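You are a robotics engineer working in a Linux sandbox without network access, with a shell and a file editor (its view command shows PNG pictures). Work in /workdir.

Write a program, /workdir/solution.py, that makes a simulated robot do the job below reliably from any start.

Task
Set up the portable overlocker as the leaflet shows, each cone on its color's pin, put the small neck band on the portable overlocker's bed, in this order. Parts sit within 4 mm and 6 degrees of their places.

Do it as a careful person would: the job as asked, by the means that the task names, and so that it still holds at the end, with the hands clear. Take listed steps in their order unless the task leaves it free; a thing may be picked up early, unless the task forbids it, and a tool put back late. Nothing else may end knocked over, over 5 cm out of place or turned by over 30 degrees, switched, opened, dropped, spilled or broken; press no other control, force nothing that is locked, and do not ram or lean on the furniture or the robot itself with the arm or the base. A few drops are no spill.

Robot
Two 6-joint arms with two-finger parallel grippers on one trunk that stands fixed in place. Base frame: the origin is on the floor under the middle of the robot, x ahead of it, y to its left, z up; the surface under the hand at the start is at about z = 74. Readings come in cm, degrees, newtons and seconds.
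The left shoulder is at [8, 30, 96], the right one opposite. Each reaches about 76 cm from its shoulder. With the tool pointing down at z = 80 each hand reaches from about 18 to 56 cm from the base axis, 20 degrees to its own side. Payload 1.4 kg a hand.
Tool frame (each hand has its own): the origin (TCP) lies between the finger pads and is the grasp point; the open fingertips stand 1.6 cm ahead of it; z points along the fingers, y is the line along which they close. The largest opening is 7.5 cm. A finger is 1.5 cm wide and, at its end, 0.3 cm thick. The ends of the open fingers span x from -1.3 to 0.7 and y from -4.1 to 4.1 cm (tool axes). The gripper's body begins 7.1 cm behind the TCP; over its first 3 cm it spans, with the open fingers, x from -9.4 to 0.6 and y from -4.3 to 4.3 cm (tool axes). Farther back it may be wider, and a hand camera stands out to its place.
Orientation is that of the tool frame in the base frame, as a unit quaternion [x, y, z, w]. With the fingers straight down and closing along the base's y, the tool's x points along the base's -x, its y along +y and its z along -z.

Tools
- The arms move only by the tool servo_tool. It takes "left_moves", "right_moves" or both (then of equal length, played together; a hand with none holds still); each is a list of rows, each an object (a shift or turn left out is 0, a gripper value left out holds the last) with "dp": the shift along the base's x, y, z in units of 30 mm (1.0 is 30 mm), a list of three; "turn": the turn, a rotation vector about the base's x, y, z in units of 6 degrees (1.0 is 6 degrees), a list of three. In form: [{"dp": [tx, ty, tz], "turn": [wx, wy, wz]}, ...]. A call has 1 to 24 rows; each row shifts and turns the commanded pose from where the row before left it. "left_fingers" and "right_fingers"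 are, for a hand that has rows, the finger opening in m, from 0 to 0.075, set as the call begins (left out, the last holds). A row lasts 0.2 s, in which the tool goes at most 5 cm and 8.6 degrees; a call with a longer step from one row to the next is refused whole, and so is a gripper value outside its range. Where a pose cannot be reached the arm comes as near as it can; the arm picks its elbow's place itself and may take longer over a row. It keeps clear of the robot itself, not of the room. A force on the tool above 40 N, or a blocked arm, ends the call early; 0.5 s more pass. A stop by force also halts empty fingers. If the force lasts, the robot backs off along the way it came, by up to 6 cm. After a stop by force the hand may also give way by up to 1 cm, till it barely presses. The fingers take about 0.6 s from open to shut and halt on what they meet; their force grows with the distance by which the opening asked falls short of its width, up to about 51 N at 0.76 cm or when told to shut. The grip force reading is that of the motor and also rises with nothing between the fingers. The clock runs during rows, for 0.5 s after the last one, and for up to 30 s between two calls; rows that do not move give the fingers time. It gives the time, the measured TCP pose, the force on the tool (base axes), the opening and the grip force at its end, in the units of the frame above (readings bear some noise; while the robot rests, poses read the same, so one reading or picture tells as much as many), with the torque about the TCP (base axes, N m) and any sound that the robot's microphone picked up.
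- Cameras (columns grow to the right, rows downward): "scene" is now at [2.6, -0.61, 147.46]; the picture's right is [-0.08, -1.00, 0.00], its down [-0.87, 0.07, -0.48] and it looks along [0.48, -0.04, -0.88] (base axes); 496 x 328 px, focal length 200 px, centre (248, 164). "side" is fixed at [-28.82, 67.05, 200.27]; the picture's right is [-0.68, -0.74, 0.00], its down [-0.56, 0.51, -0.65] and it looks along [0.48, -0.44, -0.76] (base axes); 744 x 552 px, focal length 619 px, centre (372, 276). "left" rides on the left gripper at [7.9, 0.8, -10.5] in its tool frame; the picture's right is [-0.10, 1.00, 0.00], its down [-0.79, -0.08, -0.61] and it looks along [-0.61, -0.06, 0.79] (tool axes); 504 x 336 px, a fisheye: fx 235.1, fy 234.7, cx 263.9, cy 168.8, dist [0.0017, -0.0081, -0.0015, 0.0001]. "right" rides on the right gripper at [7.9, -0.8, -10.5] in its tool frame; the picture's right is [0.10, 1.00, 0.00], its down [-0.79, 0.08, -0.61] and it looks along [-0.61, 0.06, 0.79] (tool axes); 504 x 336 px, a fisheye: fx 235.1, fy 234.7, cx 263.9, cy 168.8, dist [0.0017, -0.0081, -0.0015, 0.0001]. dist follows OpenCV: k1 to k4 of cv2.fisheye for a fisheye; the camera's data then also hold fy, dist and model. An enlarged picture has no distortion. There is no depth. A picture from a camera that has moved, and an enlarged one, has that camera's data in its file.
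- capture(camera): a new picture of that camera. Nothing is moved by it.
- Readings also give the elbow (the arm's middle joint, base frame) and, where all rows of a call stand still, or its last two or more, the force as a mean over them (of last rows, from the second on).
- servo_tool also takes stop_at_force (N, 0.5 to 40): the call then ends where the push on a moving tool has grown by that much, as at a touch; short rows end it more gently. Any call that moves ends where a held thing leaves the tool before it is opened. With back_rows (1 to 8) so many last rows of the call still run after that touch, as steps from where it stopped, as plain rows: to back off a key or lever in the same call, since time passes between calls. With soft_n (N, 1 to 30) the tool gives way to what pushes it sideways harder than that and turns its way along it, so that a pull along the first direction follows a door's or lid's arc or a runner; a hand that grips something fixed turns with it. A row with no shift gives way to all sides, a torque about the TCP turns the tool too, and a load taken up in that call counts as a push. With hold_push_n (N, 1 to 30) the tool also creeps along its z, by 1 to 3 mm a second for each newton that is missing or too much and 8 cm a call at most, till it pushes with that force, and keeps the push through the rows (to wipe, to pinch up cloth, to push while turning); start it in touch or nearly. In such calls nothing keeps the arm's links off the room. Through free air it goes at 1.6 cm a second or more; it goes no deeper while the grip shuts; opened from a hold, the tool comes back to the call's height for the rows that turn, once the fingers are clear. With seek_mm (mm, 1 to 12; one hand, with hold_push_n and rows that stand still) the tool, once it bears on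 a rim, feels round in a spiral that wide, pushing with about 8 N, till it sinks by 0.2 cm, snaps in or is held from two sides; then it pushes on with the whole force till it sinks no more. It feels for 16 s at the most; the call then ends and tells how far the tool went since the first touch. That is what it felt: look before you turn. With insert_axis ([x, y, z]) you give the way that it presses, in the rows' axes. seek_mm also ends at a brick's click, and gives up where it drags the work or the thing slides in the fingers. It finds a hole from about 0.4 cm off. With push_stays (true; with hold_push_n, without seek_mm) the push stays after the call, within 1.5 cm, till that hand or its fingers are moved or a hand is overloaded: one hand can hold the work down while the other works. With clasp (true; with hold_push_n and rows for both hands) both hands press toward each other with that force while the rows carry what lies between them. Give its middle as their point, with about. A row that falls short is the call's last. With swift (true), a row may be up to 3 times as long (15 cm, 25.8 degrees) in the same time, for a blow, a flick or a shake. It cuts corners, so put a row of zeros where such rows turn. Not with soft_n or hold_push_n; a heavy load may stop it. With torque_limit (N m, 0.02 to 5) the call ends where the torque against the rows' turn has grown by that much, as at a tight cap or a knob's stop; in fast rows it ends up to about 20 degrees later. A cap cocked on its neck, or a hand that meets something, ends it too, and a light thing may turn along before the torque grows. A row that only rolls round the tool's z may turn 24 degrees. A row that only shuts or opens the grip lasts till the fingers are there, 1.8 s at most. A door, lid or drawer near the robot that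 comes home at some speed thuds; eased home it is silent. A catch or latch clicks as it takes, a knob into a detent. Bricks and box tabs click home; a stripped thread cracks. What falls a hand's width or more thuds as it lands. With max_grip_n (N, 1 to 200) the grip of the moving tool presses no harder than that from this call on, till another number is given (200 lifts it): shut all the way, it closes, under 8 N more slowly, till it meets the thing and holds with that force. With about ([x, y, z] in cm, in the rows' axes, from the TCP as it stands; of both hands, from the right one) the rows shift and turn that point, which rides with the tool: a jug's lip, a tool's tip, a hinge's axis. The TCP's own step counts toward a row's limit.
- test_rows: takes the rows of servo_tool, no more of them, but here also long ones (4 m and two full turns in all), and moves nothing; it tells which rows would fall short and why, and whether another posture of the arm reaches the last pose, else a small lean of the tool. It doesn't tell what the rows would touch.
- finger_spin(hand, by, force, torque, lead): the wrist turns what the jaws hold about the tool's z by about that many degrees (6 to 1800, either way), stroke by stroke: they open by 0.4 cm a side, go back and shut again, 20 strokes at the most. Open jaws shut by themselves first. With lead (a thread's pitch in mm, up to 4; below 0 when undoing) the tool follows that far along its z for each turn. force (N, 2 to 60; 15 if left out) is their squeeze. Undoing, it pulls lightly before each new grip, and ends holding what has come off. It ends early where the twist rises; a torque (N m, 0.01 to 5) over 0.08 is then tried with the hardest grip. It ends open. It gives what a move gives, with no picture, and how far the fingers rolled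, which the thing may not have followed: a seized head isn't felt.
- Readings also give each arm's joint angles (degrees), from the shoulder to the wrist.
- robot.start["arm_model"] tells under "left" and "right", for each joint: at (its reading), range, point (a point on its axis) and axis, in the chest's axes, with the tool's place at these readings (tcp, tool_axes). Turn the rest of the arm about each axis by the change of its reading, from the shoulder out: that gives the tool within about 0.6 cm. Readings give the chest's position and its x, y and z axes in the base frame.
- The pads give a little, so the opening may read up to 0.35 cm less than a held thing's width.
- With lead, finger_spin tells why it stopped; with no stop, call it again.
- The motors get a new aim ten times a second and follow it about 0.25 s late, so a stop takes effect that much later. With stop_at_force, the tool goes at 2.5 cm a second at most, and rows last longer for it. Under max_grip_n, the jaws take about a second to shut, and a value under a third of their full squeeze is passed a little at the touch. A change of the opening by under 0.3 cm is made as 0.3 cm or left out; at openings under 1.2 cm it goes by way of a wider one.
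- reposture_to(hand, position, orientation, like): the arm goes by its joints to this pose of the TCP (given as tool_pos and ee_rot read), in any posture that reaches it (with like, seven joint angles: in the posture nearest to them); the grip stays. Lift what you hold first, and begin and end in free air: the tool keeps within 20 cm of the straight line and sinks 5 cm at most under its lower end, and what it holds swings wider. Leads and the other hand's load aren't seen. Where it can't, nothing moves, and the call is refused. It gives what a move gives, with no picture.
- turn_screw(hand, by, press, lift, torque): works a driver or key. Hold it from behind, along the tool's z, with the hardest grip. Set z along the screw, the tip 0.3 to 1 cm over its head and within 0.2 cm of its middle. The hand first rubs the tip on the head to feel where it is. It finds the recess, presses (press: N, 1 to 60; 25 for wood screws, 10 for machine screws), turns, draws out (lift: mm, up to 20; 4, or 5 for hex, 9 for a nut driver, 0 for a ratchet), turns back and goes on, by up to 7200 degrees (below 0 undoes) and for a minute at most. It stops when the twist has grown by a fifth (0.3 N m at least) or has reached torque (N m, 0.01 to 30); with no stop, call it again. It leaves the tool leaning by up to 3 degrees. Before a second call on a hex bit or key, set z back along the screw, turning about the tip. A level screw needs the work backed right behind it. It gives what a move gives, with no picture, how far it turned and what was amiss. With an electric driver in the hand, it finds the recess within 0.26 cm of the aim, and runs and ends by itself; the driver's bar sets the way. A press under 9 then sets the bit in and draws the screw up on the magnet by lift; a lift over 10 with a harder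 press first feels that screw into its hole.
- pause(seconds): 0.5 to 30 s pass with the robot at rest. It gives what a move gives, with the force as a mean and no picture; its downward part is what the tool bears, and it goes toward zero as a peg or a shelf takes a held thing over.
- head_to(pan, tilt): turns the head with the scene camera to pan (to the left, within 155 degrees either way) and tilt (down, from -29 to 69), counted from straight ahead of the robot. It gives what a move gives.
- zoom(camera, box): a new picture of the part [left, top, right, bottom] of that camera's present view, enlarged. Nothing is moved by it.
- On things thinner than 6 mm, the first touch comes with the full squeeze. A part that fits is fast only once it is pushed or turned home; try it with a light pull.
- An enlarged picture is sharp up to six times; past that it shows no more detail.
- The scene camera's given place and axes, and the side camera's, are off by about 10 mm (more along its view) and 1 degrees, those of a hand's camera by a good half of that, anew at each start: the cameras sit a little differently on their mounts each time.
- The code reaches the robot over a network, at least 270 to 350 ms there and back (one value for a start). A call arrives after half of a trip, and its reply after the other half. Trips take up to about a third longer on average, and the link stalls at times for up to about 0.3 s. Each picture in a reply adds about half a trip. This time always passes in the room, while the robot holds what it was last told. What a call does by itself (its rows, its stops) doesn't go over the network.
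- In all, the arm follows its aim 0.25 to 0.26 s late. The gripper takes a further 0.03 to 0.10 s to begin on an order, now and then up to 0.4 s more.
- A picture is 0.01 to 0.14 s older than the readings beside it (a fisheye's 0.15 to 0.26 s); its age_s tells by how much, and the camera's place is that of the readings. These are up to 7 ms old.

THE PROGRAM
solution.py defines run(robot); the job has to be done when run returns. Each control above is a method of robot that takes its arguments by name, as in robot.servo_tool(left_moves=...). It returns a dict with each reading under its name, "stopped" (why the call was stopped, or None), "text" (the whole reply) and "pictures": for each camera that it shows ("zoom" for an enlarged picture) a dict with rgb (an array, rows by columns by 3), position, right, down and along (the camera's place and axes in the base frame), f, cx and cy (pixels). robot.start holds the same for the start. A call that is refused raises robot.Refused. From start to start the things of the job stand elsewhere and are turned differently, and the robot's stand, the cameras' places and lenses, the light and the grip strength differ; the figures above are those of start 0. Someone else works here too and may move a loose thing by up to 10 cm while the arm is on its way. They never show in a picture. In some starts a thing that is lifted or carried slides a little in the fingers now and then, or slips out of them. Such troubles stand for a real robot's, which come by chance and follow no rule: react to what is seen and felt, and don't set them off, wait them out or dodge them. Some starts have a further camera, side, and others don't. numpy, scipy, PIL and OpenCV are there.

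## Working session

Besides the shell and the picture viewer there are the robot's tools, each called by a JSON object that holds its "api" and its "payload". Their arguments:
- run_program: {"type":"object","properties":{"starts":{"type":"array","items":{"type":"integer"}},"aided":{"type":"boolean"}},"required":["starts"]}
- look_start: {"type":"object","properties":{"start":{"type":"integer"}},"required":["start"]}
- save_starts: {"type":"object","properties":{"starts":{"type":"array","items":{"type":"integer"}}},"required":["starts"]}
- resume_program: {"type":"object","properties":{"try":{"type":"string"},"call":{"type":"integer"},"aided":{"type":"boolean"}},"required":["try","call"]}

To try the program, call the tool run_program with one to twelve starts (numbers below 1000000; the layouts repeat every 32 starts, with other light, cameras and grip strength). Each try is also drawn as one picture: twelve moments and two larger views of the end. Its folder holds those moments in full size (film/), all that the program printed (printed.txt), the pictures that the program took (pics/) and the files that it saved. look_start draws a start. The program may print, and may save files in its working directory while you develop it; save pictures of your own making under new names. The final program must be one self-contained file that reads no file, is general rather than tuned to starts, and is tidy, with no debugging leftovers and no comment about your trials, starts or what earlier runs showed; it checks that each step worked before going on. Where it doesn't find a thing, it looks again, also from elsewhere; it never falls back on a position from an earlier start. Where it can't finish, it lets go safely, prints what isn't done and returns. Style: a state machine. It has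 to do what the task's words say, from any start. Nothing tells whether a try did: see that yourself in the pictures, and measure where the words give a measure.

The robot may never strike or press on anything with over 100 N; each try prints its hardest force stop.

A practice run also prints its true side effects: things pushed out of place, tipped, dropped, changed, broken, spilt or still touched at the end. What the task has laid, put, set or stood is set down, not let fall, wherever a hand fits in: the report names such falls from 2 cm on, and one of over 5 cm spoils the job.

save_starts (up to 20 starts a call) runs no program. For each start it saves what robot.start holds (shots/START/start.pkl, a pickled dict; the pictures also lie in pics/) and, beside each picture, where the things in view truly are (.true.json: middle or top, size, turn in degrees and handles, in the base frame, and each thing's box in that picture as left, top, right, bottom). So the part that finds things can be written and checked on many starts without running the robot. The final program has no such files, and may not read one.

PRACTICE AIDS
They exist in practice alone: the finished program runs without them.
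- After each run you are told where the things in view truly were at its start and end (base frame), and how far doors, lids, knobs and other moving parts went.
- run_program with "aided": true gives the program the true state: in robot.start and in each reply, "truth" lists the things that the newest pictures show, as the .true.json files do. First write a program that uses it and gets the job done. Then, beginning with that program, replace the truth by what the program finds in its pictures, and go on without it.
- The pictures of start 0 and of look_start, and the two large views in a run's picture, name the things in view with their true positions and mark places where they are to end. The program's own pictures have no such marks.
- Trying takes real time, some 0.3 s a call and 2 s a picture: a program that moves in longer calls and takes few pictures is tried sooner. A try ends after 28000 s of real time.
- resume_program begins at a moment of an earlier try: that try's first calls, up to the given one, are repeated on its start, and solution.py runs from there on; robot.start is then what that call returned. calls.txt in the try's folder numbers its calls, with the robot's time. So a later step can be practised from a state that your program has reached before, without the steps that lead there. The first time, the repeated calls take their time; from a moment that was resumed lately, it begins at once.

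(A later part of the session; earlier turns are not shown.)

{"api": "run_program", "payload": {"starts": [1,2,3,4,5,6,7,8,9,10,11,13], "aided": true}}

```text
start 1: the program ran to its end; ended at 1026 s after 547 calls; force stops 0; side effects: none; picture: runs/030_start1/film.png
truly, at the start (base frame, cm): cone holder middle [22.5, 17.8, 76.5], turned 90.0 degrees; thread cone middle [47.0, 13.3, 80.4], turned -133.0 degrees; cone holder middle [22.5, 9.2, 76.5], turned 90.0 degrees; thread cone middle [37.5, 18.0, 80.4], turned 90.0 degrees; cone holder middle [20.5, 26.1, 75.7], turned -107.0 degrees; thread cone middle [57.5, 16.9, 79.6], turned 151.0 degrees; cone holder middle [29.5, 9.2, 76.5], turned 90.0 degrees; thread cone middle [37.5, 9.0, 80.4], turned 90.0 degrees; thread tree middle [49.3, -55.2, 89.0], turned 0.0 degrees; bed extension middle [49.3, -40.2, 78.4], turned -90.0 degrees; trim catcher middle [49.3, -48.4, 76.8], turned 0.0 degrees; small neck band middle [26.5, -44.3, 74.2], its own corners [[23.0, -52.2, 74.1], [29.6, -52.3, 74.1], [29.9, -52.2, 74.2], [23.3, -52.2, 74.3]], 55% lying open; portable overlocker's bed top [26.7, -18.3, 83.5], turned 0.0 degrees; grey cardigan middle [49.5, 35.9, 76.8], its own corners (two of the hem, then the upper outer ends) [[50.3, 43.3, 74.3], [56.5, 28.0, 74.3], [49.4, 30.4, 74.5], [43.8, 36.1, 74.2]], the middle of its top edge [55.3, 38.6, 74.2], 16% lying open; fittings board middle [49.3, -47.4, 76.0], turned -90.0 degrees; cone board middle [35.0, 13.5, 75.1], turned -90.0 degrees
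truly, at the end (base frame, cm): cone holder middle [32.5, -1.3, 79.2], turned 39.0 degrees; thread cone middle [25.6, -1.4, 83.5], turned -172.0 degrees; cone holder middle [42.9, -1.3, 79.2], turned 40.0 degrees; thread cone middle [32.7, -1.3, 83.5], turned 50.0 degrees; cone holder middle [25.6, -1.3, 79.2], turned -68.0 degrees; thread cone middle [42.7, -1.3, 83.5], turned 120.0 degrees; cone holder middle [49.9, -1.3, 79.2], turned 110.0 degrees; thread cone middle [49.8, -1.4, 83.5], turned 89.0 degrees; thread tree middle [37.4, -1.0, 91.7], turned 87.0 degrees; bed extension middle [24.7, -18.4, 79.8], turned 0.0 degrees; trim catcher middle [47.4, -31.0, 77.2], turned 180.0 degrees; small neck band middle [32.1, -35.5, 74.8], its own corners [[41.8, -32.0, 76.9], [40.2, -37.9, 75.5], [33.2, -45.5, 74.2], [37.7, -40.6, 74.1]], 84% lying open; portable overlocker's bed top [26.7, -18.3, 83.5], turned 0.0 degrees
setback: the cone holder is not where it was
setback: the right arm did not arrive
setback: the right arm did not arrive
setback: the right arm did not arrive
setback: no place to put the neck band down
setback: no place to put the neck band down
setback: no place to put the neck band down
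setback: no place to put the neck band down
setback: no place to put the neck band down
not done: neck band
real 828s, cpu 95s, 547 calls

start 2: the program ran to its end; ended at 831 s after 459 calls; force stops 0; side effects: none; picture: runs/030_start2/film.png
truly, at the start (base frame, cm): cone holder middle [27.3, 33.0, 76.5], turned 89.0 degrees; thread cone middle [59.0, 32.9, 79.6], turned -93.0 degrees; cone holder middle [27.2, 24.4, 76.5], turned 89.0 degrees; thread cone middle [42.3, 33.0, 80.4], turned 89.0 degrees; cone holder middle [29.0, 41.8, 75.7], turned -55.0 degrees; thread cone middle [59.5, 24.5, 79.6], turned 59.0 degrees; cone holder middle [34.2, 24.3, 76.5], turned 89.0 degrees; thread cone middle [42.2, 24.0, 80.4], turned 89.0 degrees; thread tree middle [50.9, -40.9, 89.0], turned -2.0 degrees; bed extension middle [51.3, -25.9, 78.4], turned -92.0 degrees; trim catcher middle [51.1, -34.1, 76.8], turned -2.0 degrees; small neck band middle [31.5, -29.3, 74.2], its own corners [[28.0, -37.2, 74.1], [34.6, -37.3, 74.1], [34.9, -37.2, 74.2], [28.3, -37.2, 74.3]], 55% lying open; portable overlocker's bed top [31.7, -3.3, 83.5], turned 0.0 degrees; cone board middle [39.8, 28.5, 75.1], turned -91.0 degrees; fittings board middle [51.1, -33.1, 76.0], turned -92.0 degrees; grey cardigan middle [54.5, 50.9, 76.8], its own corners (two of the hem, then the upper outer ends) [[55.3, 58.3, 74.3], [61.5, 43.0, 74.3], [54.4, 45.4, 74.5], [48.8, 51.1, 74.2]], the middle of its top edge [60.3, 53.6, 74.2], 16% lying open
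truly, at the end (base frame, cm): cone holder middle [37.5, 13.6, 79.2], turned 54.0 degrees; thread cone middle [30.6, 13.6, 83.5], turned -136.0 degrees; cone holder middle [30.5, 13.7, 79.2], turned 80.0 degrees; thread cone middle [37.6, 13.7, 83.5], turned 59.0 degrees; cone holder middle [48.0, 13.7, 79.2], turned -86.0 degrees; thread cone middle [48.1, 13.5, 83.5], turned 39.0 degrees; cone holder middle [55.0, 13.7, 79.2], turned 81.0 degrees; thread cone middle [55.1, 13.6, 83.5], turned 84.0 degrees; thread tree middle [42.4, 13.1, 91.7], turned 0.0 degrees; bed extension middle [29.6, -3.4, 79.8], turned 0.0 degrees; trim catcher middle [52.4, -15.9, 77.2], turned 180.0 degrees; small neck band middle [32.4, -3.5, 84.0], its own corners [[36.0, 4.0, 83.7], [29.9, 4.4, 83.6], [28.5, 3.9, 83.6], [34.5, 4.7, 83.8]], 56% lying open; portable overlocker's bed top [31.7, -3.3, 83.5], turned 0.0 degrees
all done
real 626s, cpu 65s, 459 calls

start 3: the program ran to its end; ended at 1045 s after 568 calls; force stops 0; side effects: none; picture: runs/030_start3/film.png
truly, at the start (base frame, cm): cone holder middle [32.5, 27.8, 76.5], turned 90.0 degrees; thread cone middle [56.5, 19.0, 80.4], turned 90.0 degrees; cone holder middle [32.5, 19.2, 76.5], turned 90.0 degrees; thread cone middle [47.5, 28.0, 80.4], turned 90.0 degrees; cone holder middle [30.5, 36.6, 75.7], turned 58.0 degrees; thread cone middle [64.8, 18.4, 79.6], turned 161.0 degrees; cone holder middle [39.5, 19.2, 76.5], turned 90.0 degrees; thread cone middle [47.5, 19.0, 80.4], turned 90.0 degrees; thread tree middle [58.9, -46.6, 89.0], turned 9.0 degrees; bed extension middle [56.5, -31.9, 78.4], turned -81.0 degrees; trim catcher middle [57.8, -40.0, 76.8], turned 9.0 degrees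; small neck band middle [36.5, -34.3, 74.2], its own corners [[33.0, -42.2, 74.1], [39.6, -42.3, 74.1], [39.9, -42.2, 74.2], [33.3, -42.2, 74.3]], 55% lying open; portable overlocker's bed top [36.7, -8.3, 83.5], turned 0.0 degrees; cone board middle [45.0, 23.5, 75.1], turned -90.0 degrees; fittings board middle [57.7, -39.0, 76.0], turned -81.0 degrees; grey cardigan middle [59.5, 45.9, 76.8], its own corners (two of the hem, then the upper outer ends) [[60.3, 53.3, 74.3], [66.5, 38.0, 74.3], [59.4, 40.4, 74.5], [53.8, 46.1, 74.2]], the middle of its top edge [65.3, 48.6, 74.2], 16% lying open
truly, at the end (base frame, cm): cone holder middle [42.6, 8.7, 79.2], turned 70.0 degrees; thread cone middle [35.5, 8.5, 83.5], turned 65.0 degrees; cone holder middle [52.9, 8.7, 79.2], turned 92.0 degrees; thread cone middle [42.5, 8.6, 83.5], turned 56.0 degrees; cone holder middle [35.6, 8.7, 79.2], turned 22.0 degrees; thread cone middle [53.0, 8.6, 83.5], turned 153.0 degrees; cone holder middle [60.0, 8.7, 79.2], turned 96.0 degrees; thread cone middle [60.1, 8.7, 83.5], turned 85.0 degrees; thread tree middle [47.7, 8.2, 91.7], turned 0.0 degrees; bed extension middle [34.5, -8.2, 79.8], turned 0.0 degrees; trim catcher middle [57.4, -21.0, 77.2], turned 0.0 degrees; small neck band middle [37.7, -7.8, 84.0], its own corners [[39.9, 0.2, 83.6], [33.5, -0.8, 83.6], [36.2, 0.3, 83.7], [42.6, -0.6, 83.6]], 57% lying open; portable overlocker's bed top [36.7, -8.3, 83.5], turned 0.0 degrees
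setback: out of reach of the left arm
setback: out of reach of the left arm
all done
real 758s, cpu 87s, 568 calls

start 4: the program ran to its end; ended at 783 s after 427 calls; force stops 0; side effects: none; picture: runs/030_start4/film.png
truly, at the start (base frame, cm): cone holder middle [22.5, 17.8, 76.5], turned 90.0 degrees; thread cone middle [55.5, 18.6, 79.6], turned 91.0 degrees; cone holder middle [22.5, 9.2, 76.5], turned 90.0 degrees; thread cone middle [38.6, 17.6, 80.4], turned -33.0 degrees; cone holder middle [30.5, 23.1, 76.2], turned 5.0 degrees; thread cone middle [46.5, 18.0, 80.4], turned 90.0 degrees; cone holder middle [29.5, 9.2, 76.5], turned 90.0 degrees; thread cone middle [37.5, 9.0, 80.4], turned 90.0 degrees; thread tree middle [45.9, -55.3, 89.0], turned -3.0 degrees; bed extension middle [46.8, -40.4, 78.4], turned -93.0 degrees; trim catcher middle [49.9, -48.2, 76.8], turned -10.0 degrees; small neck band middle [26.5, -44.3, 74.2], its own corners [[23.0, -52.2, 74.1], [29.6, -52.3, 74.1], [29.9, -52.2, 74.2], [23.3, -52.2, 74.3]], 55% lying open; portable overlocker's bed top [26.7, -18.3, 83.5], turned 0.0 degrees; grey cardigan middle [49.5, 35.9, 76.8], its own corners (two of the hem, then the upper outer ends) [[50.3, 43.3, 74.3], [56.5, 28.0, 74.3], [49.4, 30.4, 74.5], [43.8, 36.1, 74.2]], the middle of its top edge [55.3, 38.6, 74.2], 16% lying open; fittings board middle [46.4, -47.6, 76.0], turned -93.0 degrees; cone board middle [35.0, 13.5, 75.1], turned -90.0 degrees
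truly, at the end (base frame, cm): cone holder middle [32.6, -1.3, 79.2], turned 39.0 degrees; thread cone middle [25.6, -1.5, 83.5], turned 41.0 degrees; cone holder middle [25.5, -1.3, 79.2], turned 80.0 degrees; thread cone middle [32.5, -1.4, 83.5], turned -64.0 degrees; cone holder middle [50.0, -1.3, 79.2], turned -46.0 degrees; thread cone middle [42.9, -1.4, 83.5], turned 65.0 degrees; cone holder middle [43.0, -1.3, 79.2], turned -16.0 degrees; thread cone middle [50.1, -1.5, 83.5], turned 84.0 degrees; thread tree middle [47.2, -26.3, 150.5], turned 78.0 degrees; bed extension middle [24.5, -18.2, 79.8], turned 0.0 degrees; trim catcher middle [47.4, -31.1, 77.2], turned 180.0 degrees; small neck band middle [26.5, -44.3, 74.2], its own corners [[23.0, -52.2, 74.1], [29.6, -52.3, 74.1], [29.9, -52.2, 74.2], [23.3, -52.2, 74.3]], 55% lying open; portable overlocker's bed top [26.7, -18.3, 83.5], turned 0.0 degrees
setback: the right arm did not arrive
setback: the right arm did not arrive
setback: no way to bring the thread tree to its place
setback: no way to bring the thread tree to its place
setback: no way to bring the thread tree to its place
not done: thread tree, neck band
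real 637s, cpu 106s, 427 calls

start 5: the program ran to its end; ended at 839 s after 473 calls; force stops 0; side effects: none; picture: runs/030_start5/film.png
truly, at the start (base frame, cm): cone holder middle [22.2, 17.1, 76.5], turned 91.0 degrees; thread cone middle [46.4, 8.7, 80.4], turned 91.0 degrees; cone holder middle [22.4, 8.5, 76.5], turned 91.0 degrees; thread cone middle [34.5, 16.9, 80.4], turned 16.0 degrees; cone holder middle [35.7, 26.6, 75.7], turned -146.0 degrees; thread cone middle [50.0, 16.8, 80.4], turned 143.0 degrees; cone holder middle [29.4, 8.7, 76.5], turned 91.0 degrees; thread cone middle [37.4, 8.6, 80.4], turned 91.0 degrees; thread tree middle [46.0, -55.6, 89.0], turned 0.0 degrees; bed extension middle [45.9, -40.7, 78.4], turned -90.0 degrees; trim catcher middle [54.1, -48.4, 76.8], turned -165.0 degrees; small neck band middle [26.5, -44.3, 74.2], its own corners [[23.0, -52.2, 74.1], [29.6, -52.3, 74.1], [29.9, -52.2, 74.2], [23.3, -52.2, 74.3]], 55% lying open; portable overlocker's bed top [26.7, -18.3, 83.5], turned 0.0 degrees; grey cardigan middle [49.5, 35.9, 76.8], its own corners (two of the hem, then the upper outer ends) [[50.3, 43.3, 74.3], [56.5, 28.0, 74.3], [49.4, 30.4, 74.5], [43.8, 36.1, 74.2]], the middle of its top edge [55.3, 38.6, 74.2], 16% lying open; cone board middle [34.8, 13.0, 75.1], turned -89.0 degrees; orange shorts middle [47.5, -69.5, 78.2], its own corners (two of the hem, then the upper outer ends) [[42.7, -66.7, 74.1], [46.1, -75.1, 74.1], [51.3, -71.9, 74.4], [51.2, -67.0, 74.1]], the middle of its top edge [54.9, -67.5, 74.2], 19% lying open
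truly, at the end (base frame, cm): cone holder middle [25.5, -1.3, 79.2], turned 62.0 degrees; thread cone middle [25.7, -1.4, 83.5], turned 66.0 degrees; cone holder middle [32.6, -1.3, 79.2], turned 31.0 degrees; thread cone middle [32.5, -1.2, 83.5], turned 12.0 degrees; cone holder middle [49.9, -1.3, 79.2], turned -143.0 degrees; thread cone middle [42.7, -1.6, 83.6], turned 113.0 degrees; cone holder middle [42.9, -1.3, 79.3], turned -16.0 degrees; thread cone middle [50.5, -0.6, 83.9], turned 86.0 degrees; thread tree middle [50.6, 9.8, 80.9], turned -30.0 degrees; bed extension middle [24.6, -18.3, 79.8], turned 0.0 degrees; trim catcher middle [47.4, -31.1, 77.2], turned 0.0 degrees; small neck band middle [26.5, -44.3, 74.2], its own corners [[23.0, -52.2, 74.1], [29.6, -52.3, 74.1], [29.9, -52.2, 74.2], [23.3, -52.2, 74.3]], 55% lying open; portable overlocker's bed top [26.7, -18.3, 83.5], turned 0.0 degrees
setback: the hand met something at the cone holder
setback: the thread tree is not where it was
setback: the thread tree is not where it was
setback: the right arm did not arrive
setback: the right arm did not arrive
setback: no way to bring the thread tree to its place
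not done: thread tree, neck band
real 660s, cpu 119s, 473 calls

start 6: the program ran to its end; ended at 882 s after 493 calls; force stops 0; side effects: none; picture: runs/030_start6/film.png
truly, at the start (base frame, cm): cone holder middle [27.5, 32.8, 76.5], turned 90.0 degrees; thread cone middle [51.5, 24.0, 80.4], turned 90.0 degrees; cone holder middle [27.5, 24.2, 76.5], turned 90.0 degrees; thread cone middle [42.5, 33.0, 80.4], turned 90.0 degrees; cone holder middle [37.8, 41.7, 75.7], turned 179.0 degrees; thread cone middle [59.1, 34.1, 79.6], turned 162.0 degrees; cone holder middle [34.5, 24.2, 76.5], turned 90.0 degrees; thread cone middle [42.5, 24.0, 80.4], turned 90.0 degrees; thread tree middle [51.0, -39.7, 89.0], turned 0.0 degrees; bed extension middle [52.3, -23.5, 78.4], turned 92.0 degrees; trim catcher middle [51.0, -33.0, 76.8], turned 0.0 degrees; small neck band middle [31.5, -29.3, 74.2], its own corners [[28.0, -37.2, 74.1], [34.6, -37.3, 74.1], [34.9, -37.2, 74.2], [28.3, -37.2, 74.3]], 55% lying open; portable overlocker's bed top [31.7, -3.3, 83.5], turned 0.0 degrees; cone board middle [40.0, 28.5, 75.1], turned -90.0 degrees; fittings board middle [51.0, -32.0, 76.0], turned -90.0 degrees; grey cardigan middle [54.5, 50.9, 76.8], its own corners (two of the hem, then the upper outer ends) [[55.3, 58.3, 74.3], [61.5, 43.0, 74.3], [54.4, 45.4, 74.5], [48.8, 51.1, 74.2]], the middle of its top edge [60.3, 53.6, 74.2], 16% lying open
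truly, at the end (base frame, cm): cone holder middle [37.6, 13.6, 79.2], turned 28.0 degrees; thread cone middle [30.7, 13.6, 83.5], turned 70.0 degrees; cone holder middle [30.6, 13.7, 79.2], turned 99.0 degrees; thread cone middle [37.7, 13.5, 83.5], turned 49.0 degrees; cone holder middle [55.0, 13.7, 79.2], turned 133.0 degrees; thread cone middle [48.1, 13.6, 83.5], turned 135.0 degrees; cone holder middle [48.0, 13.7, 79.2], turned 80.0 degrees; thread cone middle [55.1, 13.6, 83.5], turned 80.0 degrees; thread tree middle [42.2, 13.7, 91.7], turned 0.0 degrees; bed extension middle [29.5, -3.3, 79.8], turned -180.0 degrees; trim catcher middle [52.4, -15.9, 77.2], turned 0.0 degrees; small neck band middle [33.6, -3.7, 84.2], its own corners [[28.9, -11.1, 83.6], [35.4, -12.0, 83.6], [36.5, -11.5, 83.8], [29.9, -10.8, 83.8]], 56% lying open; portable overlocker's bed top [31.7, -3.3, 83.5], turned 0.0 degrees
all done
real 632s, cpu 68s, 493 calls

start 7: the program ran to its end; ended at 934 s after 522 calls; force stops 0; side effects: none; picture: runs/030_start7/film.png
truly, at the start (base frame, cm): cone holder middle [27.5, 32.8, 76.5], turned 90.0 degrees; thread cone middle [56.1, 24.9, 80.4], turned -135.0 degrees; cone holder middle [27.5, 24.2, 76.5], turned 90.0 degrees; thread cone middle [44.6, 36.2, 80.4], turned -88.0 degrees; cone holder middle [37.0, 36.9, 76.4], turned 164.0 degrees; thread cone middle [51.5, 33.0, 80.4], turned 90.0 degrees; cone holder middle [34.5, 24.2, 76.5], turned 90.0 degrees; thread cone middle [44.0, 26.0, 80.4], turned -17.0 degrees; thread tree middle [52.8, -40.3, 89.0], turned 3.0 degrees; bed extension middle [59.5, -25.9, 78.4], turned 90.0 degrees; trim catcher middle [52.3, -33.5, 76.8], turned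 3.0 degrees; small neck band middle [31.5, -29.3, 74.2], its own corners [[28.0, -37.2, 74.1], [34.6, -37.3, 74.1], [34.9, -37.2, 74.2], [28.3, -37.2, 74.3]], 55% lying open; portable overlocker's bed top [31.7, -3.3, 83.5], turned 0.0 degrees; cone board middle [40.0, 28.5, 75.1], turned -90.0 degrees; fittings board middle [52.3, -32.5, 76.0], turned -87.0 degrees; grey cardigan middle [54.5, 50.9, 76.8], its own corners (two of the hem, then the upper outer ends) [[55.3, 58.3, 74.3], [61.5, 43.0, 74.3], [54.4, 45.4, 74.5], [48.8, 51.1, 74.2]], the middle of its top edge [60.3, 53.6, 74.2], 16% lying open
truly, at the end (base frame, cm): cone holder middle [30.6, 13.7, 79.2], turned 60.0 degrees; thread cone middle [30.6, 13.6, 83.5], turned -170.0 degrees; cone holder middle [37.6, 13.7, 79.2], turned 87.0 degrees; thread cone middle [37.6, 13.6, 83.5], turned -123.0 degrees; cone holder middle [55.0, 13.7, 79.2], turned 79.0 degrees; thread cone middle [48.1, 13.7, 83.5], turned 65.0 degrees; cone holder middle [48.0, 13.7, 79.2], turned 142.0 degrees; thread cone middle [55.1, 13.5, 83.5], turned -31.0 degrees; thread tree middle [42.7, 13.7, 91.7], turned 0.0 degrees; bed extension middle [29.7, -3.3, 79.8], turned -180.0 degrees; trim catcher middle [52.3, -16.1, 77.2], turned -180.0 degrees; small neck band middle [32.1, -3.1, 84.0], its own corners [[37.1, 3.4, 83.6], [30.8, 5.1, 83.6], [29.3, 4.8, 83.6], [35.8, 4.3, 83.8]], 57% lying open; portable overlocker's bed top [31.7, -3.3, 83.5], turned 0.0 degrees
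all done
real 678s, cpu 70s, 522 calls

start 8: the program ran to its end; ended at 857 s after 487 calls; force stops 0; side effects: none; picture: runs/030_start8/film.png
truly, at the start (base frame, cm): cone holder middle [32.5, 37.8, 76.5], turned 90.0 degrees; thread cone middle [55.4, 29.7, 80.4], turned -79.0 degrees; cone holder middle [32.5, 29.2, 76.5], turned 90.0 degrees; thread cone middle [47.5, 38.0, 80.4], turned 90.0 degrees; cone holder middle [39.5, 37.8, 76.5], turned 90.0 degrees; thread cone middle [56.5, 38.0, 80.4], turned 90.0 degrees; cone holder middle [39.5, 29.2, 76.5], turned 90.0 degrees; thread cone middle [47.5, 29.0, 80.4], turned 90.0 degrees; thread tree middle [56.0, -34.7, 89.0], turned 0.0 degrees; bed extension middle [56.0, -19.8, 78.4], turned -90.0 degrees; trim catcher middle [56.0, -28.0, 76.8], turned 0.0 degrees; small neck band middle [36.5, -24.3, 74.2], its own corners [[33.0, -32.2, 74.1], [39.6, -32.3, 74.1], [39.9, -32.2, 74.2], [33.3, -32.2, 74.3]], 55% lying open; portable overlocker's bed top [36.7, 1.7, 83.5], turned 0.0 degrees; fittings board middle [56.0, -27.0, 76.0], turned -90.0 degrees; orange shorts middle [57.5, -49.5, 78.2], its own corners (two of the hem, then the upper outer ends) [[52.7, -46.7, 74.1], [56.1, -55.1, 74.1], [61.3, -51.9, 74.4], [61.2, -47.0, 74.1]], the middle of its top edge [64.9, -47.5, 74.2], 19% lying open; cone board middle [45.0, 33.5, 75.1], turned -90.0 degrees
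truly, at the end (base frame, cm): cone holder middle [35.6, 18.7, 79.2], turned 54.0 degrees; thread cone middle [35.6, 18.7, 83.5], turned -99.0 degrees; cone holder middle [42.6, 18.7, 79.2], turned 80.0 degrees; thread cone middle [42.5, 18.6, 83.5], turned 65.0 degrees; cone holder middle [53.0, 18.7, 79.2], turned 60.0 degrees; thread cone middle [52.9, 18.6, 83.5], turned 59.0 degrees; cone holder middle [60.0, 18.7, 79.2], turned 80.0 degrees; thread cone middle [60.2, 18.6, 83.5], turned 80.0 degrees; thread tree middle [47.1, 18.8, 91.7], turned 0.0 degrees; bed extension middle [34.5, 1.7, 79.8], turned 0.0 degrees; trim catcher middle [57.5, -11.0, 77.2], turned 0.0 degrees; small neck band middle [38.6, 1.8, 84.0], its own corners [[36.0, -6.0, 83.6], [42.6, -5.3, 83.6], [44.1, -4.8, 83.7], [37.7, -6.7, 83.7]], 56% lying open; portable overlocker's bed top [36.7, 1.7, 83.5], turned 0.0 degrees
setback: the neck band does not sit in its place
setback: no way to bring the neck band to its place
setback: no way to bring the neck band to its place
setback: no way to bring the neck band to its place
setback: no way to bring the neck band to its place
not done: neck band
real 607s, cpu 68s, 487 calls

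start 9: the program ran to its end; ended at 946 s after 522 calls; force stops 0; side effects: none; picture: runs/030_start9/film.png
truly, at the start (base frame, cm): cone holder middle [22.5, 37.8, 76.5], turned 90.0 degrees; thread cone middle [57.1, 36.5, 79.6], turned -113.0 degrees; cone holder middle [22.5, 29.2, 76.5], turned 90.0 degrees; thread cone middle [37.5, 38.0, 80.4], turned 90.0 degrees; cone holder middle [27.2, 46.3, 75.7], turned 73.0 degrees; thread cone middle [46.5, 38.0, 80.4], turned 90.0 degrees; cone holder middle [29.5, 29.2, 76.5], turned 90.0 degrees; thread cone middle [37.5, 29.0, 80.4], turned 90.0 degrees; thread tree middle [48.6, -37.2, 89.0], turned 2.0 degrees; bed extension middle [48.0, -22.3, 78.4], turned -88.0 degrees; trim catcher middle [48.3, -30.5, 76.8], turned 2.0 degrees; small neck band middle [26.5, -24.3, 74.2], its own corners [[23.0, -32.2, 74.1], [29.6, -32.3, 74.1], [29.9, -32.2, 74.2], [23.3, -32.2, 74.3]], 55% lying open; portable overlocker's bed top [26.7, 1.7, 83.5], turned 0.0 degrees; cone board middle [35.0, 33.5, 75.1], turned -90.0 degrees; fittings board middle [48.3, -29.5, 76.0], turned -88.0 degrees; orange shorts middle [47.5, -49.5, 78.2], its own corners (two of the hem, then the upper outer ends) [[42.7, -46.7, 74.1], [46.1, -55.1, 74.1], [51.3, -51.9, 74.4], [51.2, -47.0, 74.1]], the middle of its top edge [54.9, -47.5, 74.2], 19% lying open
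truly, at the end (base frame, cm): cone holder middle [25.6, 18.7, 79.2], turned 0.0 degrees; thread cone middle [25.7, 18.7, 83.5], turned -153.0 degrees; cone holder middle [32.5, 18.8, 79.2], turned 109.0 degrees; thread cone middle [32.3, 18.8, 83.5], turned 59.0 degrees; cone holder middle [42.9, 18.7, 79.2], turned 34.0 degrees; thread cone middle [43.0, 18.6, 83.5], turned 59.0 degrees; cone holder middle [50.0, 18.7, 79.2], turned 15.0 degrees; thread cone middle [49.9, 18.6, 83.5], turned 70.0 degrees; thread tree middle [37.7, 18.2, 91.7], turned 0.0 degrees; bed extension middle [24.6, 1.6, 79.8], turned 0.0 degrees; trim catcher middle [47.3, -10.9, 77.2], turned 180.0 degrees; small neck band middle [27.1, 1.7, 84.4], its own corners [[21.5, -3.8, 83.6], [27.4, -6.6, 83.6], [28.9, -6.4, 83.6], [22.5, -5.1, 83.6]], 52% lying open; portable overlocker's bed top [26.7, 1.7, 83.5], turned 0.0 degrees
all done
real 725s, cpu 78s, 522 calls

start 10: the program ran to its end; ended at 540 s after 293 calls; force stops 0; side effects: none; picture: runs/030_start10/film.png
truly, at the start (base frame, cm): cone holder middle [32.5, 27.8, 76.5], turned 90.0 degrees; thread cone middle [66.7, 22.1, 79.6], turned 160.0 degrees; cone holder middle [32.5, 19.2, 76.5], turned 90.0 degrees; thread cone middle [47.5, 28.0, 80.4], turned 90.0 degrees; cone holder middle [35.0, 36.8, 75.7], turned 87.0 degrees; thread cone middle [55.0, 18.3, 80.4], turned -24.0 degrees; cone holder middle [39.5, 19.2, 76.5], turned 90.0 degrees; thread cone middle [46.9, 20.1, 80.4], turned 179.0 degrees; thread tree middle [55.5, -46.8, 89.0], turned 1.0 degrees; bed extension middle [55.2, -31.8, 78.4], turned -89.0 degrees; trim catcher middle [55.4, -40.0, 76.8], turned 1.0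 degrees; small neck band middle [36.5, -34.3, 74.2], its own corners [[33.0, -42.2, 74.1], [39.6, -42.3, 74.1], [39.9, -42.2, 74.2], [33.3, -42.2, 74.3]], 55% lying open; portable overlocker's bed top [36.7, -8.3, 83.5], turned 0.0 degrees; cone board middle [45.0, 23.5, 75.1], turned -90.0 degrees; grey cardigan middle [59.5, 45.9, 76.8], its own corners (two of the hem, then the upper outer ends) [[60.3, 53.3, 74.3], [66.5, 38.0, 74.3], [59.4, 40.4, 74.5], [53.8, 46.1, 74.2]], the middle of its top edge [65.3, 48.6, 74.2], 16% lying open; orange shorts middle [57.5, -59.5, 78.2], its own corners (two of the hem, then the upper outer ends) [[52.7, -56.7, 74.1], [56.1, -65.1, 74.1], [61.3, -61.9, 74.4], [61.2, -57.0, 74.1]], the middle of its top edge [64.9, -57.5, 74.2], 19% lying open
truly, at the end (base frame, cm): cone holder middle [32.5, 27.8, 76.5], turned 90.0 degrees; thread cone middle [66.7, 22.1, 79.6], turned 160.0 degrees; cone holder middle [56.6, 10.0, 79.2], turned 89.0 degrees; thread cone middle [47.5, 28.0, 80.4], turned 90.0 degrees; cone holder middle [42.4, 16.5, 76.6], turned 66.0 degrees; thread cone middle [55.1, 18.4, 80.4], turned -24.0 degrees; cone holder middle [47.6, 14.6, 76.3], turned -180.0 degrees; thread cone middle [47.0, 20.8, 80.4], turned -177.0 degrees; thread tree middle [55.9, -46.7, 89.0], turned 0.0 degrees; bed extension middle [34.5, -8.2, 79.8], turned 0.0 degrees; trim catcher middle [57.4, -21.0, 77.2], turned 0.0 degrees; small neck band middle [36.5, -34.3, 74.2], its own corners [[33.0, -42.2, 74.1], [39.6, -42.3, 74.1], [39.9, -42.2, 74.2], [33.3, -42.2, 74.3]], 55% lying open; portable overlocker's bed top [36.7, -8.3, 83.5], turned 0.0 degrees
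setback: the cone holder does not sit in its place
setback: no way to bring the cone holder to its place
setback: the cone holder does not sit in its place
setback: the cone holder is not where it was
setback: the cone holder does not sit in its place
not done: cone holder, cone holder, cone holder, cone holder, blue cone, green cone, red cone, yellow cone, thread tree, neck band
real 424s, cpu 68s, 293 calls

start 11: the program ran to its end; ended at 991 s after 561 calls; force stops 0; side effects: none; picture: runs/030_start11/film.png
truly, at the start (base frame, cm): cone holder middle [32.5, 27.8, 76.5], turned 90.0 degrees; thread cone middle [55.9, 21.0, 80.4], turned 121.0 degrees; cone holder middle [32.5, 19.2, 76.5], turned 90.0 degrees; thread cone middle [48.0, 31.0, 80.4], turned 113.0 degrees; cone holder middle [38.4, 36.8, 75.7], turned 49.0 degrees; thread cone middle [66.1, 28.1, 79.6], turned 22.0 degrees; cone holder middle [39.5, 19.2, 76.5], turned 90.0 degrees; thread cone middle [47.5, 19.0, 80.4], turned 90.0 degrees; thread tree middle [59.0, -45.7, 89.0], turned 12.0 degrees; bed extension middle [57.1, -30.6, 78.4], turned 95.0 degrees; trim catcher middle [57.6, -39.1, 76.8], turned 12.0 degrees; small neck band middle [36.5, -34.3, 74.2], its own corners [[33.0, -42.2, 74.1], [39.6, -42.3, 74.1], [39.9, -42.2, 74.2], [33.3, -42.2, 74.3]], 55% lying open; portable overlocker's bed top [36.7, -8.3, 83.5], turned 0.0 degrees; cone board middle [45.0, 23.5, 75.1], turned -90.0 degrees; fittings board middle [57.4, -38.1, 76.0], turned -78.0 degrees; grey cardigan middle [59.5, 45.9, 76.8], its own corners (two of the hem, then the upper outer ends) [[60.3, 53.3, 74.3], [66.5, 38.0, 74.3], [59.4, 40.4, 74.5], [53.8, 46.1, 74.2]], the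 middle of its top edge [65.3, 48.6, 74.2], 16% lying open
truly, at the end (base frame, cm): cone holder middle [42.6, 8.7, 79.2], turned 79.0 degrees; thread cone middle [35.6, 8.5, 83.5], turned 97.0 degrees; cone holder middle [35.6, 8.7, 79.2], turned 72.0 degrees; thread cone middle [42.7, 8.7, 83.5], turned 87.0 degrees; cone holder middle [52.9, 8.7, 79.2], turned 15.0 degrees; thread cone middle [53.1, 8.7, 83.5], turned 15.0 degrees; cone holder middle [59.9, 8.7, 79.2], turned 99.0 degrees; thread cone middle [60.0, 8.6, 83.5], turned 88.0 degrees; thread tree middle [47.7, 8.7, 91.7], turned 0.0 degrees; bed extension middle [34.7, -8.4, 79.8], turned -180.0 degrees; trim catcher middle [57.4, -21.1, 77.2], turned 0.0 degrees; small neck band middle [35.7, -7.9, 83.7], its own corners [[39.3, -0.2, 83.6], [32.7, 0.1, 83.6], [32.6, -0.2, 83.7], [39.1, -0.1, 83.8]], 54% lying open; portable overlocker's bed top [36.7, -8.3, 83.5], turned 0.0 degrees
setback: the cone holder did not come up
setback: the thread tree is not where it was
setback: the thread tree is not where it was
all done
real 776s, cpu 119s, 561 calls

start 13: the program ran to its end; ended at 895 s after 498 calls; force stops 0; side effects: none; picture: runs/030_start13/film.png
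truly, at the start (base frame, cm): cone holder middle [27.5, 32.8, 76.5], turned 90.0 degrees; thread cone middle [61.5, 28.6, 79.6], turned -153.0 degrees; cone holder middle [27.5, 24.2, 76.5], turned 90.0 degrees; thread cone middle [42.5, 33.0, 80.4], turned 90.0 degrees; cone holder middle [35.1, 37.0, 76.3], turned -147.0 degrees; thread cone middle [52.5, 28.7, 80.4], turned -84.0 degrees; cone holder middle [34.5, 24.2, 76.5], turned 90.0 degrees; thread cone middle [42.5, 24.0, 80.4], turned 90.0 degrees; thread tree middle [51.8, -41.9, 89.0], turned 7.0 degrees; bed extension middle [50.0, -27.1, 78.4], turned -83.0 degrees; trim catcher middle [51.0, -35.2, 76.8], turned 7.0 degrees; small neck band middle [31.5, -29.3, 74.2], its own corners [[28.0, -37.2, 74.1], [34.6, -37.3, 74.1], [34.9, -37.2, 74.2], [28.3, -37.2, 74.3]], 55% lying open; portable overlocker's bed top [31.7, -3.3, 83.5], turned 0.0 degrees; cone board middle [40.0, 28.5, 75.1], turned -90.0 degrees; fittings board middle [50.9, -34.2, 76.0], turned -83.0 degrees; grey cardigan middle [54.5, 50.9, 76.8], its own corners (two of the hem, then the upper outer ends) [[55.3, 58.3, 74.3], [61.5, 43.0, 74.3], [54.4, 45.4, 74.5], [48.8, 51.1, 74.2]], the middle of its top edge [60.3, 53.6, 74.2], 16% lying open
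truly, at the end (base frame, cm): cone holder middle [37.6, 13.7, 79.2], turned 44.0 degrees; thread cone middle [30.6, 13.7, 83.5], turned 177.0 degrees; cone holder middle [30.6, 13.7, 79.2], turned 96.0 degrees; thread cone middle [37.6, 13.6, 83.5], turned 54.0 degrees; cone holder middle [55.0, 13.7, 79.2], turned 138.0 degrees; thread cone middle [48.0, 13.8, 83.5], turned -99.0 degrees; cone holder middle [47.9, 13.6, 79.2], turned 75.0 degrees; thread cone middle [55.0, 13.5, 83.5], turned 74.0 degrees; thread tree middle [43.0, 13.7, 91.7], turned 0.0 degrees; bed extension middle [29.5, -3.4, 79.8], turned 0.0 degrees; trim catcher middle [52.4, -16.1, 77.2], turned -180.0 degrees; small neck band middle [31.8, -2.8, 84.0], its own corners [[33.4, 5.2, 83.6], [27.0, 4.0, 83.6], [27.3, 4.0, 83.8], [33.4, 5.5, 83.7]], 52% lying open; portable overlocker's bed top [31.7, -3.3, 83.5], turned 0.0 degrees
setback: the right arm did not arrive
all done
real 652s, cpu 72s, 498 calls
```

```bash
cd /workdir; for s in 1 4 5 13; do echo "#### $s"; grep -E -B2 "did not arrive" runs/030_start$s/log.txt | grep -v "^--" | grep -v SETBACK | sed 's/  */ /g' | cut -c1-520; done
```

```text
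#### 1
[414|756|578] == CARRY thread tree
[416|767|586] MISS joints [-32.96 19.85 13.76 -52.17 1.89 -22.82] path [[-47, 44, 71, 53, -72, -80], [-33, 9, 36, -62, 1, -20], [8, 3, 82, -1, -21, -16], [30, 0, 107, 25, -29, -13], [31, 0, 109, 26, -29, -13], [33, -1, 115, 14, -22, -11], [34, -1, 121, 4, -16, -9], [36, -2, 125, -4, -11, -7], [39, -4, 131, -13, -5, -6], [45, -4, 142, -33, 6, -1]] |
[532|955|765] == CARRY neck band
[535|972|787] MISS joints [ 31.41 -13.74 122.51 10.19 14.16 15.01] path [[-41, 14, 130, 37, 3, 46], [-27, 9, 109, 28, -9, -5], [-20, 6, 94, 21, -17, -39], [-19, -17, 102, 28, 35, -10], [7, -14, 115, 6, 22, 28], [17, -12, 121, -3, 15, 43], [18, -11, 122, -5, 14, 44], [43, -15, 125, 36, 7, -6], [43, -10, 124, 42, 7, -25], [40, 3, 120, 58, 2, -53]] |
[535|972|787] == RECOVER neck band
[536|976|794] MISS joints [ -0.49 -20.91 61.89 79.33 -3.29 -1.78] path [[31, -14, 123, 10, 14, 15], [31, -14, 122, 10, 14, 15], [30, -14, 119, 11, 14, 15], [30, -14, 119, 11, 14, 15], [27, -15, 113, 15, 13, 14], [0, -20, 61, 69, 0, 0]] |
#### 4
[404|738|535] STOPPED stopped in row 11 (right hand): the arm was blocked; the commanded pose is now the measured one
[404|738|535] MISS joints [ 7.55 3.07 71.77 -28.68 -7.14 -47.27] path [[-51, 38, 80, 52, -74, -82], [-38, 10, 43, -52, -7, -25], [31, 1, 91, 29, -26, -33], [33, 0, 113, 24, -30, -13], [33, 0, 113, 22, -29, -16], [35, 0, 113, 22, -27, -19], [35, 0, 117, 16, -24, -16], [35, -1, 119, 11, -22, -14], [35, -4, 131, -11, -11, -4], [42, -4, 142, -32, 1, 0], [43, -4, 144, -37, 3, 1]] |stops so far: 1 stopped in row 11 (right hand): the arm was blocked; the commanded pose is now the measured one
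[405|741|537] STOPPED stopped in row 9 (right hand): the held thing left the tool; the commanded pose is now the measured one
[405|741|537] MISS joints [ 2.24 -7.63 65.83 25.32 -9.02 -18.45] path [[8, 3, 72, -29, -7, -47], [0, -20, 61, 69, 0, 0]] |stops so far: 1 stopped in row 9 (right hand): the held thing left the tool; the commanded pose is now the measured one
#### 5
[462|820|630] == CARRY thread tree
[464|832|637] MISS joints [ -9.42 4.6 62.78 -18.68 -11.68 -20.83] path [[-48, 42, 69, 63, -56, -89], [-35, 10, 36, -40, -2, -20], [22, -1, 99, 38, -33, -14], [23, -1, 100, 37, -32, -14], [27, -1, 107, 29, -26, -11], [34, -1, 117, 15, -15, -6], [43, -1, 131, -7, 1, 2]] |
[465|833|638] STOPPED stopped in row 3 (right hand): the held thing left the tool; the commanded pose is now the measured one
[465|833|638] MISS joints [ -8.71 4.71 62.52 -2.39 -13.22 -16.26] path [[-9, 5, 63, -19, -12, -21], [0, -20, 61, 69, 0, 0]] | stopped in row 3 (right hand): the held thing left the tool; the commanded pose is now the measured one
#### 13
[55|123|104] STOPPED stopped in row 1 (right hand): the held thing left the tool; the commanded pose is now the measured one
[55|123|104] MISS joints [ 3.61 34.49 88.31 38.68 -1.86 -4.34] path [[4, 35, 89, 38, -2, -4], [3, 29, 74, 25, 0, -6], [27, -12, 96, 45, -34, -38], [38, -14, 94, 35, -36, -14], [40, 3, 108, 41, -27, -25], [41, 12, 115, 44, -23, -31], [43, 18, 106, 44, -20, -44], [43, 18, 106, 44, -20, -44], [43, 18, 106, 44, -20, -44]] |stopped in row 1 (right hand): the held thing left the tool; the commanded pose is now the measured one
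```

View /workdir/runs/030_start4/film.png

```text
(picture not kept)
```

```bash
cd /workdir && for s in 1 2 3 4 5 6 7 8 9 11 13; do echo "## $s"; grep -E "PLAN thread tree" runs/030_start$s/log.txt | sed 's/  */ /g' | cut -c1-150 | tail -2; done; dev/lg 030_start1 survey | awk -F'[[|]' '$2>=408 && $2<525' | cut -c1-125 | head -40
```

```text
## 1
[403|719|563] == PLAN thread tree 4.9 right w1.45 [ 49.05 -54.59 74.89] 3.6(t75 h40) 1.3(t76 h40) final 
[424|772|595] == PLAN thread tree 1.7 right w1.45 [ 29.88 -27.96 116.11] None 1.7(t75 h40) final 
## 2
[387|685|507] == PLAN thread tree 2.4 right w1.45 [ 52.27 -40.22 74.76] 1.4(t75 h38) 1.0(t76 h40) final 
## 3
[483|866|627] == PLAN thread tree 3.5 right w1.4 [ 57.33 -46.23 74.77] 0.2(t50 h9) 0.9(t50 h0) via [ 27. -20. 82.8] 0/0 air 
[507|930|658] == PLAN thread tree 0.3 left w1.45 [ 26.36 -19.98 82.45] None 0.3(t76 h-49) final 
## 4
[392|697|516] == PLAN thread tree 4.1 right w1.45 [ 43.97 -56.99 74.75] 2.7(t75 h35) 1.4(t76 h39) final 
## 5
[437|752|574] == PLAN thread tree 5.1 right w1.4 [ 45.98 -55.59 74.83] 0.3(t40 h-0) 0.5(t40 h0) final 
[451|783|616] == PLAN thread tree 5.3 right w0.9 [ 46.01 -55.6 74.84] 2.6(t55 h40) 2.1(t55 h40) final 
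## 6
[425|743|521] == PLAN thread tree 1.4 right w1.45 [ 49.15 -40.54 74.76] 0.8(t75 h49) 0.6(t76 h49) final 
## 7
[447|780|555] == PLAN thread tree 2.6 right w1.45 [ 54.03 -41.04 74.72] 1.6(t75 h44) 1.0(t76 h40) final 
## 8
[390|687|458] == PLAN thread tree 1.2 right w1.45 [ 55.16 -36.32 74.73] 0.6(t75 h50) 0.6(t76 h50) final 
## 9
[445|779|586] == PLAN thread tree 5.2 right w0.9 [ 49.28 -36.43 74.72] 2.4(t54 h42) 2.2(t55 h40) final 
## 11
[475|816|650] == PLAN thread tree 3.8 right w1.4 [ 58.29 -45.75 74.82] 0.5(t60 h10) 0.5(t60 h30) via [27. 4. 82.8] 30/0 air 
[500|882|679] == PLAN thread tree 0.3 left w1.45 [26.61 3.59 82.33] None 0.3(t76 h-61) final 
## 13
[424|744|533] == PLAN thread tree 2.9 right w1.45 [ 50.81 -42.95 74.72] 1.9(t75 h46) 1.0(t76 h39) final 
[409|748|573] refit thread tree q0.78 at [11.61 -54.25 1. ] t1.7 y-0.3 d0.16/0.6 err [0.01 -0.03 0.19] T 1 yaw -1.0
[412|754|575] grip 1.41 of 1.45
[414|756|578] refit thread tree q0.82 at [11.69 -54.17 6.11] t1.0 y-0.4 d0.12/0.6 err [-0.04 -0.01 0.4 ] T 1 yaw -1.0
[416|767|586] MISS joints [-32.96 19.85 13.76 -52.17 1.89 -22.82] path [[-47, 44, 71, 53, -72, -80], [-33, 9, 36, -62, 1, -20
[416|767|586] !! SETBACK the right arm did not arrive
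[416|767|586] == RECOVER thread tree
[424|772|595] == PLAN thread tree 1.7 right w1.45 [29.88 -27.96 116.11] None 1.7(t75 h40) final 
[426|782|600] learn right q0.00 n4 
[426|782|601] refit thread tree q0.63 at [-0.6 -0.08 8.22] t1.6 y0.3 d0.27/0.8 err [0.11 0.17 0.72] T 3 yaw 108.0
[433|793|612] refit thread tree q0.50 at [-0.9 -0.34 7.91] t2.5 y3.7 d0.51/3.5 err [0.01 -0.13 0.5 ] T 3 yaw 108.0
[440|802|621] refit thread tree q0.66 at [-0.04 -0.04 7.54] t1.2 y4.6 d0.49/5.0 err [-0.07 0.05 0.03] T 1 yaw 104.0
[443|812|629] lower F3 from [0.27 -0.22 3.59] h 2.56 [0.79 0.38] [-1. -1. 5.]
[444|815|633] lower F6 from [0.79 0.38 2.56] h 2.51 [1.55 0.95] [-1. -2. 6.]
[446|820|639] lower F11 from [1.55 0.95 2.51] h 2.45 [3.1 2.06] [1. -1. 10.]
[453|826|652] refit thread tree q0.60 at [0.01 0.09 6.1 ] t2.6 y1.1 d1.74/6.3 err [-0.07 0.05 -0.11] T 3 yaw 111.0
[460|836|666] refit thread tree q0.64 at [-0.65 -0.67 6.57] t2.6 y5.0 d0.40/4.8 err [-0.02 0.14 -0.15] T 2 yaw 111.0
[467|844|674] refit thread tree q0.62 at [-0.12 -0.4 7.7 ] t0.4 y4.6 d0.26/4.4 err [-0.11 0.02 -0. ] T 0 yaw 106.0
[474|853|681] refit thread tree q0.62 at [0.12 0.02 8.15] t0.4 y1.9 d0.12/1.5 err [-0.06 0.16 0.05] T 0 yaw 102.0
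[480|866|690] lower F3 from [0.01 -0.03 3.44] h 2.49 [0.75 0.42] [-1. -2. 4.]
[481|869|693] lower F6 from [0.75 0.42 2.49] h 2.47 [1.39 0.69] [-1. -2. 6.]
[483|873|699] lower F11 from [1.39 0.69 2.47] h 2.39 [2.63 1.46] [-2. -5. 10.]
[490|880|712] refit thread tree q0.64 at [0.02 0.04 6.08] t1.7 y2.4 d0.94/4.4 err [-0.11 0.06 -0.03] T 2 yaw 102.0
[497|889|722] refit thread tree q0.63 at [-0.44 -0.04 6.96] t1.2 y2.5 d0.40/2.0 err [-0.03 0.08 -0.05] T 1 yaw 101.0
[504|898|729] refit thread tree q0.67 at [0.03 0.07 7.98] t0.4 y0.5 d0.13/0.8 err [0.03 0.17 -0.02] T 1 yaw 97.0
[508|908|735] lower F3 from [0.18 0.11 3.56] h -0.14 [0.39 0.19] [-1. -2. 4.]
[512|911|739] refit thread tree q0.45 at [-0.56 -0.24 3.32] t2.8 y-3.3 d1.05/4.5 err [-0.08 -0.01 -0.2 ] T 1 yaw 94.0
[521|924|749] == PLAN neck band 2.8 right w0.7 [26.34 -43.2 74.25] 1.2(t2 h-157) 1.6(t0 h0) final 
[524|936|752] learn right q0.00 n12 
[524|936|752] refit neck band q0.96 at [-11.06 -42.79 0.06] t2.8 y89.8 d0.32/1.8 err [0.15 0.22 -0.03] T None yaw None
```

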